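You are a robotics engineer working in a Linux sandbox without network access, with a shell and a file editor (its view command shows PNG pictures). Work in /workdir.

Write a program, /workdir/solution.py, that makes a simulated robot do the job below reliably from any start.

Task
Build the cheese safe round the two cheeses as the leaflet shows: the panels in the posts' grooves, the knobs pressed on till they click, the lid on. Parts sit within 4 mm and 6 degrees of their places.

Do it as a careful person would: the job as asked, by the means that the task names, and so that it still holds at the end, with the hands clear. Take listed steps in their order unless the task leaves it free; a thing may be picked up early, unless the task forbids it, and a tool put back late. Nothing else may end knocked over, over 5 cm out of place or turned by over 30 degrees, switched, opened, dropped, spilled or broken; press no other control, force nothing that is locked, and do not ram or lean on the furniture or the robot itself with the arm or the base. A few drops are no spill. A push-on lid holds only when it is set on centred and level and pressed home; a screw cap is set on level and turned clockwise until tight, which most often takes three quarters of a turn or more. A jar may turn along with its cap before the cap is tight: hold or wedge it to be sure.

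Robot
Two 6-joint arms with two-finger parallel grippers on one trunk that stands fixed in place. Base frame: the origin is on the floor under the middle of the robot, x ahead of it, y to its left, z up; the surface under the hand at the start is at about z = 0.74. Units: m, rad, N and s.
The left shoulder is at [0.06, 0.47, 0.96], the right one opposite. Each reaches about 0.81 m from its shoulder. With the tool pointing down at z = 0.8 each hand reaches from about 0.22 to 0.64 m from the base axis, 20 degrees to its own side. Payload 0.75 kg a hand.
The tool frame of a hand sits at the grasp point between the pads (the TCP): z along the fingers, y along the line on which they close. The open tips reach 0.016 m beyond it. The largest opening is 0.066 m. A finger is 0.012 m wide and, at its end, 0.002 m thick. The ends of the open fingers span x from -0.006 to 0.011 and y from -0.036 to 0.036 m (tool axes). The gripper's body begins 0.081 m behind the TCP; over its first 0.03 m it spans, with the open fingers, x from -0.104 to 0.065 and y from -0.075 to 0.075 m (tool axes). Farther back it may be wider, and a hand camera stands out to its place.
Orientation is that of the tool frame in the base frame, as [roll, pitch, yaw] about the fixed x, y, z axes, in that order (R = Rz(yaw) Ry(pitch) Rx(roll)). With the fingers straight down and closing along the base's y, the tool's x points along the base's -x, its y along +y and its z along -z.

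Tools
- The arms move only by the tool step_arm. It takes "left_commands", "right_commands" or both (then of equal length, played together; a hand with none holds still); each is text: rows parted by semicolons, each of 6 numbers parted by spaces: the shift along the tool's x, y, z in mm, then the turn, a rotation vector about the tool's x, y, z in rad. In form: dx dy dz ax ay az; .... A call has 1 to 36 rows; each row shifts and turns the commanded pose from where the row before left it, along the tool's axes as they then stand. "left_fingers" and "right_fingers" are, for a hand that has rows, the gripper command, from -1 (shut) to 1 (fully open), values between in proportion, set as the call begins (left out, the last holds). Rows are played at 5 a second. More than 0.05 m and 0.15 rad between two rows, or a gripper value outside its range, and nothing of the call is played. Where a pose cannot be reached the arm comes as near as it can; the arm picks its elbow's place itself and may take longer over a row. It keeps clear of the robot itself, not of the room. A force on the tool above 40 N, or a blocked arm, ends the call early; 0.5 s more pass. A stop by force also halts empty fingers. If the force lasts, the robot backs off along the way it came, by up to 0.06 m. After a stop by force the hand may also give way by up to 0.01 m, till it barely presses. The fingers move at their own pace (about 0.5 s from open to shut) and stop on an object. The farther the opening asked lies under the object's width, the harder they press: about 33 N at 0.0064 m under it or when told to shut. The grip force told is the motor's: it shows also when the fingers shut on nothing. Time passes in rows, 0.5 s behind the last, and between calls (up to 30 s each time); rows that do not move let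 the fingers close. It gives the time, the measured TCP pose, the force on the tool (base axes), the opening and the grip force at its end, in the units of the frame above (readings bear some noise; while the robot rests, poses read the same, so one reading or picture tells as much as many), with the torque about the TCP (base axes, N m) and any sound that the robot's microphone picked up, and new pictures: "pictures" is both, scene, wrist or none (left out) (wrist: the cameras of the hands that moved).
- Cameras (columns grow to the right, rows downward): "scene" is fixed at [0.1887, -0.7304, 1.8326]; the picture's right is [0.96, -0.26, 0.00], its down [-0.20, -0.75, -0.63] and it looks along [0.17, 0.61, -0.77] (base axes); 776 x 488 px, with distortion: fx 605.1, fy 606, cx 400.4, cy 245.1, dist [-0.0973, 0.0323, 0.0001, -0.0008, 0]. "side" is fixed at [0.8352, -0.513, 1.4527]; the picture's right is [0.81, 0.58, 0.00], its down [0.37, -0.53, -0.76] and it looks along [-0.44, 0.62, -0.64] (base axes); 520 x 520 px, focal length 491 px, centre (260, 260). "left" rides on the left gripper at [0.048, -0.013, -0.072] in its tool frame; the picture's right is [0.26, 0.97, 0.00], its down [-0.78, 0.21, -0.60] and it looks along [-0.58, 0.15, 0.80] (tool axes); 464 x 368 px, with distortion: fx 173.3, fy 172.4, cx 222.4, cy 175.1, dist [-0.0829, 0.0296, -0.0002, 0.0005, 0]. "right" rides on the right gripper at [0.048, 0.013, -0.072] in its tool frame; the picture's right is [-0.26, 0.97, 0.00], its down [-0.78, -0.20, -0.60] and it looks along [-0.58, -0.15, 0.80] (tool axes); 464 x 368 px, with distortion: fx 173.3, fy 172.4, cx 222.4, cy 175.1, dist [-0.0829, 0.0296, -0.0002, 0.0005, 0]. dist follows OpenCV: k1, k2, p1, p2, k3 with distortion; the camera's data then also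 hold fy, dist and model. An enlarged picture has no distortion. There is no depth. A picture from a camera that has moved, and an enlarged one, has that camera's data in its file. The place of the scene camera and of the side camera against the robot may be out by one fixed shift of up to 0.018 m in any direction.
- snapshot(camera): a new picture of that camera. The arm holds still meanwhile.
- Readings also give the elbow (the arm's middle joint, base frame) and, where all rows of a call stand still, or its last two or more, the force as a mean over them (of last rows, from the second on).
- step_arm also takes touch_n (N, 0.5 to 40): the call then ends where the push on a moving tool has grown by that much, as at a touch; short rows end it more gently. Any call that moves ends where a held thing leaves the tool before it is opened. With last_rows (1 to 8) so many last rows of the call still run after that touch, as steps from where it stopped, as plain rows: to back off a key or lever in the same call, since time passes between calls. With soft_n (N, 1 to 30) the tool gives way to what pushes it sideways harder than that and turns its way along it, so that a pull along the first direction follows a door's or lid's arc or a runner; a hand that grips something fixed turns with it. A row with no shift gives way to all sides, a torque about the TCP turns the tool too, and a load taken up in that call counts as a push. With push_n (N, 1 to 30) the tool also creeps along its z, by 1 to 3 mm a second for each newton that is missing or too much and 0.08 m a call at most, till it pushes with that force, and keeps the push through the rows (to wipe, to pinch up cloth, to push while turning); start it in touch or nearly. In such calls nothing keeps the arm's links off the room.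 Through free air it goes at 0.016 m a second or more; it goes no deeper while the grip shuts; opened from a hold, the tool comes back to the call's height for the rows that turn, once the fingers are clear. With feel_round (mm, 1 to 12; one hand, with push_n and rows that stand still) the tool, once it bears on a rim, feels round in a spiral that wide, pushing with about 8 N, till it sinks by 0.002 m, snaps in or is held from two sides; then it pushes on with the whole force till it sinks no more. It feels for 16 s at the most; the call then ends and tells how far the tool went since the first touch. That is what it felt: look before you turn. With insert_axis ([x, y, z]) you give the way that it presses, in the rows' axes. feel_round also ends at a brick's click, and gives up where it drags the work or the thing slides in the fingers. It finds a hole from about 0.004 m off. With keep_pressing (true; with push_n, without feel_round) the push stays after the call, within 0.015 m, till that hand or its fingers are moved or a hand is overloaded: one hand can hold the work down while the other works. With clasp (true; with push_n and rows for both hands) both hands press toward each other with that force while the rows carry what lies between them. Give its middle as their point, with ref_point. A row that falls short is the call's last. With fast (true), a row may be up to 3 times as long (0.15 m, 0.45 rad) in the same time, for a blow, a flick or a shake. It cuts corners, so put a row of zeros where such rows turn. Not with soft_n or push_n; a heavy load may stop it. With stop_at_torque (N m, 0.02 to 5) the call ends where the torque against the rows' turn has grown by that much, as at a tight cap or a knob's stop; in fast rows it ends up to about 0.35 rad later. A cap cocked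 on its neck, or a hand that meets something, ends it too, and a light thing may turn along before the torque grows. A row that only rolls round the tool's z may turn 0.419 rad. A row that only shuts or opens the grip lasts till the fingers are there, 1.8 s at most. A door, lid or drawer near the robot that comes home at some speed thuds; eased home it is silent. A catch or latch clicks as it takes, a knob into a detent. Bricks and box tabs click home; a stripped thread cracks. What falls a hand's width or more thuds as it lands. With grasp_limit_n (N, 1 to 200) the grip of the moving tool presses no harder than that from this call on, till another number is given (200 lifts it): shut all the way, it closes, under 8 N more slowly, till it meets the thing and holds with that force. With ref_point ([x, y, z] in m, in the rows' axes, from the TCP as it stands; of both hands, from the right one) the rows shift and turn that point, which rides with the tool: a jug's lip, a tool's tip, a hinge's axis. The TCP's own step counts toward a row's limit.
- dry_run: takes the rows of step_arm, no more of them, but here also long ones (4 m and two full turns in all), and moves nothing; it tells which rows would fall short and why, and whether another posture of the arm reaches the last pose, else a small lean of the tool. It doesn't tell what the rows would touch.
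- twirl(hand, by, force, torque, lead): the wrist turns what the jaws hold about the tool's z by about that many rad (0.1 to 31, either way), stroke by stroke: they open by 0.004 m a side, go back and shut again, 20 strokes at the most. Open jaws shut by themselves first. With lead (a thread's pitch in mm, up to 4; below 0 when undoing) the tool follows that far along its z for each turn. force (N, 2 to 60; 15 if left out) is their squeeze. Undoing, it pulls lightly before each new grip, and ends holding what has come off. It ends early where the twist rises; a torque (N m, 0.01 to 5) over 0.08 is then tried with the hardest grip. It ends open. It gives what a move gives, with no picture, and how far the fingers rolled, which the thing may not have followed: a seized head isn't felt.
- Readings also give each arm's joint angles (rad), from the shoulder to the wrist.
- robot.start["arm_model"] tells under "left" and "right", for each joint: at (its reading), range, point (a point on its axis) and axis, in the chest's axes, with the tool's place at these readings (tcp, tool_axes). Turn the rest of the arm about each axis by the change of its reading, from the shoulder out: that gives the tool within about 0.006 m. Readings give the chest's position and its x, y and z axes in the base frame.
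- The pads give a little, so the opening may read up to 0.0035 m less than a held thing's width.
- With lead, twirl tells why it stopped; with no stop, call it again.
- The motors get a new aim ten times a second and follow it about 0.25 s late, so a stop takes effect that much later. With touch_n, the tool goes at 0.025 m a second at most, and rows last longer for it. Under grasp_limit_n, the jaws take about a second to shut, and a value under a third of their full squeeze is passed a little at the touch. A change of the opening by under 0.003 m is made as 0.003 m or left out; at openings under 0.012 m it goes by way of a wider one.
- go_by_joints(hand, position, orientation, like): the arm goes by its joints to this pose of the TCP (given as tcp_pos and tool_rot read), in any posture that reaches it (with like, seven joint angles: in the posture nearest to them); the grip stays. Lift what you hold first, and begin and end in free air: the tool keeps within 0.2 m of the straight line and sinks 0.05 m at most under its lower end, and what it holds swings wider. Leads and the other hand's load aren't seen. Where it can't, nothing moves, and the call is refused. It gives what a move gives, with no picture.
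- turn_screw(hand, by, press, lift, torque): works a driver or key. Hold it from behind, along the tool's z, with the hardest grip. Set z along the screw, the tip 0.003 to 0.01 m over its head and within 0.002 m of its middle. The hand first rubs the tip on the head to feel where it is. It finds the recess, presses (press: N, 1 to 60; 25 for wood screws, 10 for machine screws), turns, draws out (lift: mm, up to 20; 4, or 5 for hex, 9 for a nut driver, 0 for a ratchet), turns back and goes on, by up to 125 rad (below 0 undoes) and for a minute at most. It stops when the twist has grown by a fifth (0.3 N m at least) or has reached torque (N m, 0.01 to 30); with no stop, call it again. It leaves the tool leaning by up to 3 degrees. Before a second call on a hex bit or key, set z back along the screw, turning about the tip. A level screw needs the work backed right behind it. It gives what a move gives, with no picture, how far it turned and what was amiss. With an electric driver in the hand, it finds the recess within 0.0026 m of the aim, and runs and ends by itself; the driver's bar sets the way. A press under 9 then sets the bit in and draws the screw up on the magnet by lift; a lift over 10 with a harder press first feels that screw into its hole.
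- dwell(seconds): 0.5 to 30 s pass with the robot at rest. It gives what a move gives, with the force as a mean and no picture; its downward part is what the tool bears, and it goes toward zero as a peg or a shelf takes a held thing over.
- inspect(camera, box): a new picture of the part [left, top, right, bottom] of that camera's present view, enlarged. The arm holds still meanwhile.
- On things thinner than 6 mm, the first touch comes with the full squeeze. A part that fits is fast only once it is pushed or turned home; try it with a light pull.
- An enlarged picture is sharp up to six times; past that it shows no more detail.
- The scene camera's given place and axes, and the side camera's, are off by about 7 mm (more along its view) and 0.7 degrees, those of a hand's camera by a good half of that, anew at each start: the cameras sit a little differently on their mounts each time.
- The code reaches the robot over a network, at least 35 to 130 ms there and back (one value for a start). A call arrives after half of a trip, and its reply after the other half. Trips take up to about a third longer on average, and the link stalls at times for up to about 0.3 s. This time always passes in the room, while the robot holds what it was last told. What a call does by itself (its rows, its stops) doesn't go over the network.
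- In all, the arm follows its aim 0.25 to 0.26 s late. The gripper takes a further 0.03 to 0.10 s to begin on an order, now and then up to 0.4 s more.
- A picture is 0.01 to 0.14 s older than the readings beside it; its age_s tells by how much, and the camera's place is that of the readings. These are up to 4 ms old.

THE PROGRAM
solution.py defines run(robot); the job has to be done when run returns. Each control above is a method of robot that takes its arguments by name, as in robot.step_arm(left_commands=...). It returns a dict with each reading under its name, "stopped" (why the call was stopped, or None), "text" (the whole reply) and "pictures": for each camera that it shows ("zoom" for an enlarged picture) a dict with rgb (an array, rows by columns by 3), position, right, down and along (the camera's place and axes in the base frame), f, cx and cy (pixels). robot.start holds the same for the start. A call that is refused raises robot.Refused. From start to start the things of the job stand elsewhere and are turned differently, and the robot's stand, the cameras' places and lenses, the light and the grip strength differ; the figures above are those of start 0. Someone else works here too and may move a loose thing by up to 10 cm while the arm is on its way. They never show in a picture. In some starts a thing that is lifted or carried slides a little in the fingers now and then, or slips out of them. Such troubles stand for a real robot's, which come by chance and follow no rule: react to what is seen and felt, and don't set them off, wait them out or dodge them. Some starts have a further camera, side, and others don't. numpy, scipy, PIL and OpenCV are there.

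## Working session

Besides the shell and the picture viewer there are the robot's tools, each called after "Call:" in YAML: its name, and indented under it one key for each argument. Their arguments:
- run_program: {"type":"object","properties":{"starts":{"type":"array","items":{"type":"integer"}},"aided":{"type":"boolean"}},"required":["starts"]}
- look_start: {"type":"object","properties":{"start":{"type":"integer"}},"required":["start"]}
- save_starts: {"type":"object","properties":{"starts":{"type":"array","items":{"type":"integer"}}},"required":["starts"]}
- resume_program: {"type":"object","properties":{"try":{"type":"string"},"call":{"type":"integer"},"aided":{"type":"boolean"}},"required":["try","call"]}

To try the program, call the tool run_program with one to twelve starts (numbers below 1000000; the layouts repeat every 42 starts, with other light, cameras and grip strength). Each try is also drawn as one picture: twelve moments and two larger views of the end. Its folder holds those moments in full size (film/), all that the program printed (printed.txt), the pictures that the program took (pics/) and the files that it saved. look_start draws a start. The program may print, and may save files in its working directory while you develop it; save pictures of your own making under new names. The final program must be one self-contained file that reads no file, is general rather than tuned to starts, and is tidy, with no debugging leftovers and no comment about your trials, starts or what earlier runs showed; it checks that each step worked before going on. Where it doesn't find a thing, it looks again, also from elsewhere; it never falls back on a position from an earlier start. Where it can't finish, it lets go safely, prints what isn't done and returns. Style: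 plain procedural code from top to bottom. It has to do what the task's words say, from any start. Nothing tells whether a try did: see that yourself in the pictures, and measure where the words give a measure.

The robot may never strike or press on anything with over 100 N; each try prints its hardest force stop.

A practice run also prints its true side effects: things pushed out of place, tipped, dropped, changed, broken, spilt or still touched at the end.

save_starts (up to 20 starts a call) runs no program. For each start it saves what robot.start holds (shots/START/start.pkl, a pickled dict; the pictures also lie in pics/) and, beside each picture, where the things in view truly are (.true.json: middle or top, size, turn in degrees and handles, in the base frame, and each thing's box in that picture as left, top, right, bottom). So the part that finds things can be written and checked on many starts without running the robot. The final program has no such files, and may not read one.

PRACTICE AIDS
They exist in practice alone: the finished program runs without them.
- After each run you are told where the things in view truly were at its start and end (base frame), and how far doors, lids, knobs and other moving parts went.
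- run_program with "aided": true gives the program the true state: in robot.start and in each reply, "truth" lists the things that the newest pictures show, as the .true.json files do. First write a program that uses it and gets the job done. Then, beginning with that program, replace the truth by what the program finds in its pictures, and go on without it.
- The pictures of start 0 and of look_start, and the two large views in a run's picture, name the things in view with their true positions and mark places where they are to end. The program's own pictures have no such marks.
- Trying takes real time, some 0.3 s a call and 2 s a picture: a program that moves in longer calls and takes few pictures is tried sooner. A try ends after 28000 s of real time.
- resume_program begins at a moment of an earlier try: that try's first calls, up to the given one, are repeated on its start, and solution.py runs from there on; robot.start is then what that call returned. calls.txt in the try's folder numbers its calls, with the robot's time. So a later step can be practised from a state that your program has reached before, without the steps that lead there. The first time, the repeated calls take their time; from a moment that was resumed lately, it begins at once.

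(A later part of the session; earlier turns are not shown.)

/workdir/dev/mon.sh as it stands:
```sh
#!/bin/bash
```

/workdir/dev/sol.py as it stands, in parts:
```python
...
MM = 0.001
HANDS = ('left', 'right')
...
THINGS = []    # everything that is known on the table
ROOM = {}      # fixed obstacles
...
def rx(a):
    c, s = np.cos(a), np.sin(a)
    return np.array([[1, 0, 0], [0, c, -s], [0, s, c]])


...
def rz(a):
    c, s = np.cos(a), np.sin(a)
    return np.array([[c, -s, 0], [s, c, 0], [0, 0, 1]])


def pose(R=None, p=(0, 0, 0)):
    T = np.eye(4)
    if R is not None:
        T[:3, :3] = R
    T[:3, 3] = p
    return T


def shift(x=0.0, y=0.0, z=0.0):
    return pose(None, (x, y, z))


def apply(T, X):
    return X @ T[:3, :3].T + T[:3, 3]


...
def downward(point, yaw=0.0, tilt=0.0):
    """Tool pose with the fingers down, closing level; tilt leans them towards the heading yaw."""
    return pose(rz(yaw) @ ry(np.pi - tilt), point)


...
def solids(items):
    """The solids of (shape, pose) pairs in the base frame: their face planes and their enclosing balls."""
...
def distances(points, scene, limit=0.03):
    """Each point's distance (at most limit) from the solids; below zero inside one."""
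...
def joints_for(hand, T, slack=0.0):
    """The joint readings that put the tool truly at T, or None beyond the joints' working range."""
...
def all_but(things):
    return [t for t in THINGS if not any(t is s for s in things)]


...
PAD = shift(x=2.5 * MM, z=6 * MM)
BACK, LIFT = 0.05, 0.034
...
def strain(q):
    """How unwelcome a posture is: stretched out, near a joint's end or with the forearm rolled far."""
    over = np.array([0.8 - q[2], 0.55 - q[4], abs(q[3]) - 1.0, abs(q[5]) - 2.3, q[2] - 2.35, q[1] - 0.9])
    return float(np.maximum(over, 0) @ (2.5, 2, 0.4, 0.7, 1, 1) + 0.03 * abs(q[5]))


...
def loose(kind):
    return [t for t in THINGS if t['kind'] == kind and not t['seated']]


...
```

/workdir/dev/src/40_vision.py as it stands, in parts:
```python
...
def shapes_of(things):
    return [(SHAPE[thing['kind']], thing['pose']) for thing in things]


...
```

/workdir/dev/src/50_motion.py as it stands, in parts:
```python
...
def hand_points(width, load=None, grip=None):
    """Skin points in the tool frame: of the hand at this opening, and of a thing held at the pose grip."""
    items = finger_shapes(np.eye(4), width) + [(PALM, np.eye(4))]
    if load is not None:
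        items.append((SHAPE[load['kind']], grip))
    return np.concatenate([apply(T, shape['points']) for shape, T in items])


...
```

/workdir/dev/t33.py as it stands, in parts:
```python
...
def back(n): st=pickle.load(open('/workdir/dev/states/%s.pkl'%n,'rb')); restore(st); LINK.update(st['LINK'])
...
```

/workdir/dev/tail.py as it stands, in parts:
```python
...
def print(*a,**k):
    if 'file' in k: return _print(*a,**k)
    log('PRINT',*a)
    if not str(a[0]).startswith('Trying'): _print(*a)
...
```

```bash
cd /workdir/dev; cat > t51.py <<'EOF'
from t33 import *
back('f17')
for t in THINGS: t.update(seated=t['on'] is THINGS[0],failed=[],lost=False,home=None)
c=loose('cheese')[0]; scene=solids(shapes_of(all_but([c]))+list(ROOM.values())); pts=hand_points(0.066)
for h in HANDS:
  for roll in (0,0.15,-0.15,0.3,-0.3):
    out=[]
    for az in np.radians(np.arange(0,360,5)):
        for tilt in np.radians(np.arange(-45,70,5)):
            for up,back_ in ((0,0),(4,6)):
                T=shift(*c['pose'][:3,3])@pose(rz(az))@pose(rx(roll),(0,0,0.031+up*MM))@downward((0,0,0),0,tilt)@inv(PAD)@shift(z=-back_*MM)
                q=joints_for(h,T)
                if q is None or joints_for(h,shift(z=LIFT)@T) is None: continue
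                d=distances(apply(T,pts),scene); k=d.argmin(); out.append((d[k]*1000,np.degrees(az),np.degrees(tilt),up,strain(q),*pts[k]*1000))
    print(h,roll,np.array(sorted(out)[::-1][:2]).round(1).tolist())
EOF
python t51.py
```

```text
left 0 [[-2.6, 290.0, 60.0, 4.0, 0.5, 25.3, -55.1, -41.2], [-2.6, 115.0, -45.0, 4.0, 0.7, 16.4, 62.0, -50.0]]
left 0.15 [[-2.6, 290.0, 60.0, 4.0, 0.8, -24.5, -55.2, -45.6], [-2.6, 290.0, 50.0, 0.0, 0.6, 14.5, -53.7, -50.0]]
left -0.15 [[-2.5, 305.0, 60.0, 4.0, 1.0, -26.0, -65.5, -55.0], [-2.6, 295.0, 65.0, 4.0, 0.7, 26.7, -50.2, -45.6]]
left 0.3 [[-2.5, 285.0, 60.0, 4.0, 0.8, -24.5, -50.2, -45.6], [-2.6, 130.0, -45.0, 4.0, 0.7, -21.4, 56.7, -36.8]]
left -0.3 [[-2.5, 310.0, 60.0, 0.0, 1.0, 1.0, -63.2, -51.7], [-2.6, 330.0, 45.0, 0.0, 0.7, 5.5, -70.2, -61.7]]
right 0 [[-2.4, 195.0, -25.0, 0.0, 1.1, -22.4, -37.0, -90.0], [-2.5, 15.0, 25.0, 4.0, 1.0, 40.0, -27.0, -95.0]]
right 0.15 [[-1.0, 5.0, 25.0, 4.0, 0.5, 32.0, -62.0, -105.6], [-1.9, 0.0, 25.0, 0.0, 0.8, 48.0, 13.5, -66.0]]
right -0.15 [[-2.4, 200.0, -20.0, 4.0, 1.3, -26.0, -68.9, -70.9], [-2.5, 190.0, -20.0, 4.0, 1.1, -40.0, -20.7, -74.4]]
right 0.3 [[-1.6, 15.0, 25.0, 0.0, 0.2, 28.0, 72.1, -82.0], [-1.8, 0.0, 25.0, 0.0, 0.2, 28.0, -76.0, -100.0]]
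right -0.3 [[0.2, 190.0, -15.0, 4.0, 1.2, -40.0, -62.0, -70.0], [-1.5, 180.0, -15.0, 4.0, 0.9, -40.0, 48.2, -92.2]]
```

```bash
cd /workdir && wc -l dev/src/* && ls runs | tail -20 && pgrep -af mon.sh
```

```text
    30 dev/src/00_head.py
    65 dev/src/10_geometry.py
   199 dev/src/20_shapes.py
   118 dev/src/30_arm.py
   215 dev/src/40_vision.py
    93 dev/src/45_search.py
   185 dev/src/50_motion.py
   158 dev/src/60_calibrate.py
   175 dev/src/65_things.py
   294 dev/src/70_plan.py
   107 dev/src/75_measure.py
   227 dev/src/80_skills.py
    31 dev/src/85_recover.py
   192 dev/src/90_job.py
  2089 total
012_start31
012_start5
013_start31
013_start5
014_start0
014_start2
014_start3
014_start5
015_start0
015_start2
015_start5
016_start5
017_start1
017_start10
017_start3
017_start4
017_start6
017_start7
017_start8
017_start9
6470 bash dev/mon.sh
```

```bash
cd /workdir && cat dev/src/90_job.py dev/src/85_recover.py dev/x_a.py dev/tail.py dev/build.py
```

```text
# ---------------------------------------------------------------- the job

def loose(kind):
    return [t for t in THINGS if t['kind'] == kind and not t['seated']]


def free_seats(kind):
    base = THINGS[0]
    taken = [t['pose'][:3, 3] for t in THINGS if t['kind'] == kind and t['seated']]
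    seats = [T for T in (base['pose'] @ seat for seat in SEATS[kind]) if all(norm(T[:3, 3] - p) > 0.02 for p in taken)]
    if kind == 'cheese':
        saucers = [t['pose'][:3, 3] for t in THINGS if t['kind'] == 'saucer']
        seats = [shift(*min((p - T[:3, 3] for p in saucers), key=norm)[:2] / 2) @ T for T in seats]
    return seats


def cheapest(options):
    """The option whose plan (its first item) costs least."""
    return min(options, key=lambda option: option[0][0])


def inspect_posts():
    """Finds which way the grooves of the posts in the rack face."""
    for post in loose('post'):
        if not post.get('turned'):
            park('right')
            top = apply(post['pose'], np.array([0, 0, 0.116]))
            travel('left', gaze(top + unit((SHOULDER['left'] - top) * (1, 1, 0)) * 0.02 + (0, 0, 0.17), top, 'left', 0.0))
            rest('left')
            group = group_of(root_thing(post))
            locate(group, 'left', close_ups(['left'], group))
            pictures = close_ups(['left'], [post])
            set_pose(post, fit_freely(post, pictures, 'left', post['pose'], [2 * MM] * 3 + [0.02, 0.02, 0.08])['pose'])
            post['turned'] = turn_to_grooves(post, pictures) > 3


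def lasting(thing, site):
    """What stands round a thing once the safe is up at the site."""
    return shapes_of([t for t in all_but([thing]) if t['on'] is None and t['kind'] not in ('base', 'frame', 'cheese', 'saucer')]) + [(WHOLE_SAFE, site)]


def shut_in(thing, site):
    return thing['kind'] == 'knob' and taking_cost(thing, lasting(thing, site)) > 2.5


def passing_places():
    """The room that has to stay free for passing the cheeses from the right hand to the left."""
    among = shapes_of([t for t in THINGS if t['kind'] not in ROUND + ('base', 'frame')])
    among += shapes_of([t for t in loose('knob') if plan_carry('left', t, among=among)[0] > 2.5])
    spots = [plan_set_down('right', t, among=among)[2] for t in loose('cheese') if plan_carry('left', t, among=among)[0] > 2.5]
    return [(PASSING_PLACE, spot) for spot in spots if spot is not None]


def move_aside(thing, keep_off, site):
    """Stands a thing where it is out of the way and can be taken again."""
    later = lasting(thing, site) if thing['kind'] == 'knob' else None
    for hand in HANDS:
        _, grasp, spot = plan_set_down(hand, thing, keep_off=keep_off, later=later)
        if grasp is not None:
            pick(hand, thing, grasp)
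            return set_down(hand, spot)
    raise Trouble('the %s cannot be moved aside' % thing['kind'])


def move_base(keep_off):
    """Slides the base towards the left arm, after moving the frame and whatever else is in the way."""
    base, frame = THINGS[0], loose('frame')[0]
    cost, way, spot = plan_site(base, frame, keep_off, 0.009)
    if cost > 7:
        cost, way, spot = min((cost - 1, way, spot), plan_site(base, frame, keep_off, 0.002, (-0.3, 0.3)), key=lambda plan: plan[0])
    if not way:
        raise Trouble('there is no site for the base')
    small, keep_off = [t for kind in ROUND for t in loose(kind)], keep_off + swept(way, 0.004) + [(SHAPE['frame'], spot)]
    if spot is not frame['pose']:
        for thing in [t for t in small if gap_between([t], keep_off[-1:]) < 0.012]:
            move_aside(thing, keep_off, way[-1])
        grasp = plan_carry('left', frame, [spot], LIFT)[1]
        if grasp is None:
            raise Trouble('the frame cannot be moved aside')
        pick('left', frame, grasp)
        set_down('left', spot)
    for thing in small:
        if (brushes(outline_of([thing]), way) or shut_in(thing, way[-1])) and taking_cost(thing) < 3:
            move_aside(thing, keep_off, way[-1])
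    for site in way[1:]:
        slide_base('left', plan_slide(base, site), site)


def make_room(kind):
    """Moves the base where the seats for the saucers, or after them those for all other parts, are out of reach."""
    base = THINGS[0]
    if kind == 'saucer' and any(plan_carry('left', t, [T])[0] > 2.5 for t, T in zip(loose(kind), free_seats(kind))):
        move_base(passing_places())
    if kind in ('cheese', 'post', 'panel') and (LINK['site'] is None or displacement(base, LINK['site']) > 0.03):
        keep_off = passing_places()
        for _ in range(2):
            if reach_cost(base['pose']) > 4 or base['pose'][1, 3] < LINK['middle'] + 0.12:
                move_base(keep_off)
        for knob in loose('knob'):
            if (shut_in(knob, base['pose']) or gap_between([knob], keep_off) < 0) and taking_cost(knob) < np.inf:
                move_aside(knob, keep_off, base['pose'])
        LINK['site'] = base['pose']


def fetch(kind):
    """Gets a part into a hand that can set it into a free seat, if need be by way of the other hand.  Gives the hand."""
    seats = free_seats(kind)
    if kind == 'post':
        inspect_posts()
    (cost, grasp), hand, thing = cheapest((plan_carry(hand, t, seats), hand, t) for hand in HANDS for t in loose(kind))
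    if kind == 'panel' and cost > 1.5:
        (other, first, second, meeting), panel = cheapest((plan_handover('right', t, seats), t) for t in loose(kind))
        if other + 0.7 < cost:
            pick('right', panel, first)
            hand_over('right', panel, second, meeting)
            return 'left'
    elif kind != 'post' and cost > 2.5:
        (other, first, spot), giver, part = cheapest((plan_set_down(giver, t, seats), giver, t) for t in loose(kind) for giver in HANDS)
        if other + 1 < cost:
            pick(giver, part, first)
            set_down(giver, spot)
            hand, thing = 'left', part
            cost, grasp = plan_carry(hand, thing, seats)
    if grasp is None:
        raise Trouble('no way to bring a %s into place' % kind)
    pick(hand, thing, grasp)
    return hand


def put_in(hand):
    """Sets the held part into its place in the safe and checks it."""
    thing = ARM[hand]['held']
    LINK['heard'] = ''
    seat = set_into(hand, THINGS[0], free_seats(thing['kind']), size_of(thing, 'rise'), size_of(thing, 'entry'))
    check_seat(hand, thing, seat)
    for _ in range(3):
        if thing['kind'] == 'knob' and not clicked():
            press_home(hand, thing)
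            check_seat(hand, thing, seat)
    thing['clicked'] = clicked()


def put_away(hand):
    """Sets the held thing back into its rack, or on a free spot of the table nearby."""
    thing = ARM[hand]['held']
    if thing['home']:
        rack, slot = thing['home']
        return set_into(hand, rack, [rack['pose'] @ slot @ turn for turn in turns(4 if thing['kind'] == 'post' else 1)], LIFT, 17 * MM)
    half = np.abs(SHAPE[thing['kind']]['corners'][:, :2]).max()
    spots, room = table_spots(0.6 * half - 0.018, 0.012, shapes_of(all_but([thing])), half + 0.01)
    liking = norm(spots - thing['pose'][:3, 3]) + 8 * np.maximum(0, half + 0.04 - room)
    for spot in spots[np.argsort(liking)[:300]]:
        for turn in (0, 0.2, -0.2, 0.4, -0.4) if half > 0.05 else (0,):
            T = pose(rz(yaw_of(thing['pose']) + turn), spot)
            if gap_between([new_thing(thing['kind'], T)], shapes_of(all_but([thing]))) > 8 * MM and best_goal(hand, [T], LIFT)[0] < 3:
                return set_down(hand, T)
    raise Trouble('there is no room to set the %s down' % thing['kind'])


def recover(kind, again):
    """Sorts things out after a step has failed.  A held part is kept if it can go straight in and again is true."""
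    for hand in HANDS:
        if ARM[hand]['held']:
            check_hold(hand)
    take_stock(list(CAMERA))
    for hand in HANDS:
        thing = ARM[hand]['held']
        if thing and not (again and thing['kind'] == kind and best_goal(hand, free_seats(kind), size_of(thing, 'rise'))[0] < np.inf):
            put_away(hand)
    for thing in THINGS:
        if thing['lost']:
            find_again(thing)


def build_in(kind):
    """Brings the parts of one kind into their places, sorting things out and trying again where a step fails."""
    failures = 0
    while loose(kind):
        try:
            if failures:
                recover(kind, failures < 3)
            hand = next((hand for hand in HANDS if ARM[hand]['held']), None)
            if hand is None:
                make_room(kind)
                hand = fetch(kind)
            put_in(hand)
            failures = 0
        except (Trouble, LINK['robot'].Refused) as trouble:
            failures += 1
            if failures > 8:
                raise
            print('Trying again: %s.' % trouble)
# ---------------------------------------------------------------- finding what was lost

LYING = dict(post=[ry(np.pi / 2)], panel=[rx(np.pi / 2)], cheese=[np.eye(3), ry(np.pi / 2)],
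             knob=[np.eye(3), ry(1.39), ry(np.pi)], saucer=[np.eye(3), ry(np.pi)])


def find_again(thing):
    """Searches for a thing that has fallen or is not where it was: first nearby, then on the whole table."""
    group, last = group_of(thing), thing['pose']
    views = []
    for jitter in (0.0, 0.05, -0.04):
        views += look_round(jitter)
        found = []
        if thing['home']:
            rack, slot = thing['home']
            thing['pose'] = rack['pose'] @ slot
            fit, = fit_bodies([standing_body([thing], 3 * MM)], best_views(views, thing['pose'][:3, 3], 5), shapes_of(all_but([thing])), (4, 2.5, 1.5, 1))
            if convincing(fit):
                thing.update(on=rack, lost=False)
                return
        for area in (around(last[:3, 3], 0.15), WHOLE_TABLE):
            for R in LYING.get(thing['kind'], [np.eye(3)]):
                T = pose(rz(yaw_of(last)) @ R, (*last[:2, 3], TABLE - (SHAPE[thing['kind']]['corners'] @ R.T)[:, 2].min()))
                move_things(group, T @ inv(thing['pose']))
                found.append((find_group(group, views, area, all_but(group)), thing['pose']))
            merit, T = max(found, key=lambda entry: entry[0])
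            if merit:
                move_things(group, T @ inv(thing['pose']))
                thing.update(on=None, lost=False)
                return
    raise Trouble('the %s is not found' % thing['kind'])
RES=None
@guarded
def run(robot):
    if RES: resume(robot,*RES)
    else:
        set_up(Rec(robot)); survey(*calibrate())
    _N['verbose']=True
    for kind in SEATS:
        build_in(kind)
    checkpoint('built')
    for h in HANDS: park(h)
    print('DONE',[t.get('clicked') for t in THINGS if t['kind']=='knob'])
# ======== development tail (not part of the final program)
import pickle, time, sys, copy, os, traceback
np.set_printoptions(linewidth=200,suppress=True,precision=1)
_LOG=open('log.txt','a'); _DUMP=open('dump.pkl','ab'); _N=dict(call=0,pic=0,t0=time.time(),truth={},depth=0)
def log(*a): print('%4d %4.0f'%(_N['call'],LINK.get('reply',{}).get('t',0)),*a,file=_LOG,flush=True)
def dump(tag,**kw): pickle.dump(dict(tag=tag,call=_N['call'],**kw),_DUMP); _DUMP.flush()
def slim(p):
    if p is None: return None
    return dict(name=p['name'],id=p.get('id'),lens=p['lens'],pose=p['pose'],q=p['q'],robot=[T for s,T in p['robot']])
class Rec:
    def __init__(s,r): s._r=r; s.start=r.start; s.Refused=r.Refused
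    def __getattr__(s,n):
        f=getattr(s._r,n)
        def g(**kw):
            try: r=f(**kw)
            except s.Refused as e: log('   ! refused',n,str(e)[:300]); raise
            _N['call']+=1
            if n=='step_arm':
                for h in HANDS:
                    if h+'_commands' in kw: _N['last']=(h,r)
            if r.get('truth'): _N['truth']=r['truth']
            extra=[l for l in r['text'].split('\n') if l and not l.startswith(('t:','left_','right_','chest','left joints','right joints','stops so far'))] if n not in('snapshot','inspect') else []
            if r.get('stopped') or extra: log('   !',n,r.get('stopped'),'|',' / '.join(extra)[:400])
            return r
        return g
def wrap(name,after=None,before=None):
    f=globals()[name]
    def g(*a,**k):
        if before: before(*a,**k)
        r=f(*a,**k)
        if after: after(r,*a,**k)
        return r
    globals()[name]=g
def _pic(p,*a,**k):
    if p is None: return
    _N['pic']+=1; p['id']=_N['call']; cv2.imwrite('p%04d.png'%p['id'],p['rgb'][:,:,::-1],[cv2.IMWRITE_PNG_COMPRESSION,1]); dump('pic',pic=slim(p),truth=_N['truth'],things=copy.deepcopy(THINGS),width={h:ARM[h]['width'] for h in HANDS})
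wrap('take_picture',_pic)
_KIND={id(v):k for k,v in SHAPE.items()}
def _fit(R,bodies,pictures,others,widths,gauge=None):
    for (items,frame,spread),r in zip(bodies,R):
        dump('fit',items=[(_KIND[id(s)],T) for s,T in items],pics=[slim(p) for p in pictures],frame=frame,spread=spread,others=[(_KIND[id(s)],T) for s,T in others],widths=widths,gauge=gauge,res=r)
        if _N.get('verbose'): log('      fit',_KIND[id(items[0][0])],len(items),[p['id'] for p in pictures],'m%.2f s%.2f c%.2f n%d'%(r['match'],r['share'],r['colour'],r['count']),untwist(inv(frame)@r['motion']@frame)*1000)
wrap('fit_bodies',_fit)
def state(): return copy.deepcopy(dict(ARM=ARM,CAMERA=CAMERA,THINGS=THINGS,ROOM=ROOM,LINK={k:v for k,v in LINK.items() if k not in('robot','reply')}))
def checkpoint(tag=''): pickle.dump(state(),open('ck%d.pkl'%_N['call'],'wb')); log('=====',tag,'cpu %.0f wall %.0f'%(time.process_time(),time.time()-_N['t0']))
def resume(robot,folder,call):
    st=pickle.load(open('/workdir/runs/%s/ck%d.pkl'%(folder,call),'rb')); _N['call']=call
    for k in('ARM','CAMERA','ROOM','LINK'): globals()[k].update(st[k])
    THINGS[:]=st['THINGS']; LINK['robot']=Rec(robot); LINK['reply']=robot.start
def _err(h,T): return untwist(inv(T)@tool_at(h))*1000
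def _gr(g): return 'tilt %.0f'%np.degrees(np.arccos(-g[2,2]))
wrap('solve_calibration',lambda r,h,s,*a:log('cal',h,len(s),'misfit %.1f'%r[1]) if len(s)>10 else 0)
wrap('base_sighting',lambda r,n,*a:r is None and log('no sight',n))
wrap('find_group',lambda r,things,*a:log('   find',things[0]['kind'],'%.2f'%r,things[0]['pose'][:3,3]*1000,'%.1f'%np.degrees(yaw_of(things[0]['pose']))))
wrap('settle',lambda r,h,T,*a,**k:log('    settle',_err(h,T)))
wrap('lower',lambda r,h,T,*a,**k:log('    lower %.1f'%(r*1000),_err(h,T),'F',np.array(LINK['reply'][h+'_contact_force'])))
wrap('approach',None,lambda h,t,g:log('  approach',h,t['kind'],t['pose'][:3,3]*1000,_gr(g)))
wrap('close_on',lambda r,h,t:log('  closed %.1f'%(ARM[h]['width']*1000),LINK['reply'][h+'_gripper_force']))
wrap('measure_grip',lambda r,h,p:log('    grip moved %.1f w %.1f'%(r*1000,ARM[h]['width']*1000)))
wrap('set_into',None,lambda h,*s:(log('  set_into',h),checkpoint('set')))
wrap('set_down',None,lambda h,T:log('  set_down',h,T[:3,3]*1000))
wrap('check_seat',lambda r,h,t,s:log('  seated',t['kind'],untwist(inv(THINGS[0]['pose']@s)@t['pose'])*1000))
wrap('turn_to_grooves',lambda r,p,*a:log('  grooves %.1f'%r,'%.0f'%np.degrees(yaw_of(p['pose'])),p['pose'][:2,3]*1000))
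wrap('slide_base',lambda r,h,g,s:log('  slid',untwist(inv(s)@THINGS[0]['pose'])*1000))
def _sent(r,h,aims,*a,**k):
    rp=LINK['reply']; dump('step',hand=h,q=ARM[h]['q'],aim=ARM[h]['aim'],F=rp[h+'_contact_force'],M=rp[h+'_wrist_torque'],w=ARM[h]['width'],t=rp['t'])
    if _N.get('press'): log('      step',tool_at(h)[:3,3]*1000,'F',np.array(rp[h+'_contact_force']),'w %.1f'%(ARM[h]['width']*1000))
wrap('send',_sent)
wrap('press_home',lambda r,h,*a:(_N.update(press=0),log('  pressed',LINK['heard'])),lambda *a:_N.update(press=1))
wrap('take_stock',lambda r,*a:r and log('  STOCK moved',[(t['kind'],t['pose'][:3,3]*1000) for t in r]))
wrap('recover',None,lambda *a:checkpoint('recover'))
wrap('find_again',lambda r,t:log('  FOUND',t['kind'],t['pose'][:3,3]*1000,'lean %.0f'%np.degrees(lean_of(t['pose']))),lambda t:log('  find_again',t['kind']))
wrap('put_away',None,lambda h:log('  put_away',h))
_print=print
def print(*a,**k):
    if 'file' in k: return _print(*a,**k)
    log('PRINT',*a)
    if not str(a[0]).startswith('Trying'): _print(*a)
wrap('hand_over',None,lambda h,t,g,m:log('  hand_over',m[:3,3]*1000,_gr(g)))
wrap('fetch',None,lambda k:checkpoint(k))
def guarded(f):
    def run(robot):
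        try: f(robot)
        except Exception as e: log(traceback.format_exc()); print('EXC',repr(e)[:200])
        checkpoint('end')
    return run
import glob,sys
src='\n\n'.join(open(f).read().rstrip()+'\n' for f in sorted(glob.glob('/workdir/dev/src/[0-9]*.py')))
open('/workdir/dev/sol.py','w').write(src)
if len(sys.argv)>1 and sys.argv[1]!='final': src+='\n\n'+open('/workdir/dev/tail.py').read()+'\n'+open('/workdir/dev/'+sys.argv[1]).read()
open('/workdir/solution.py','w').write(src)
print(len(src.splitlines()),'lines')
```

```bash
cd /workdir && pkill -f mon.sh; python dev/build.py x_a.py && du -sh runs && df -h /workdir | tail -1
```

```text
2216 lines
4.6G	runs
/dev/vda        252G  6.2G   75G   8% /
```

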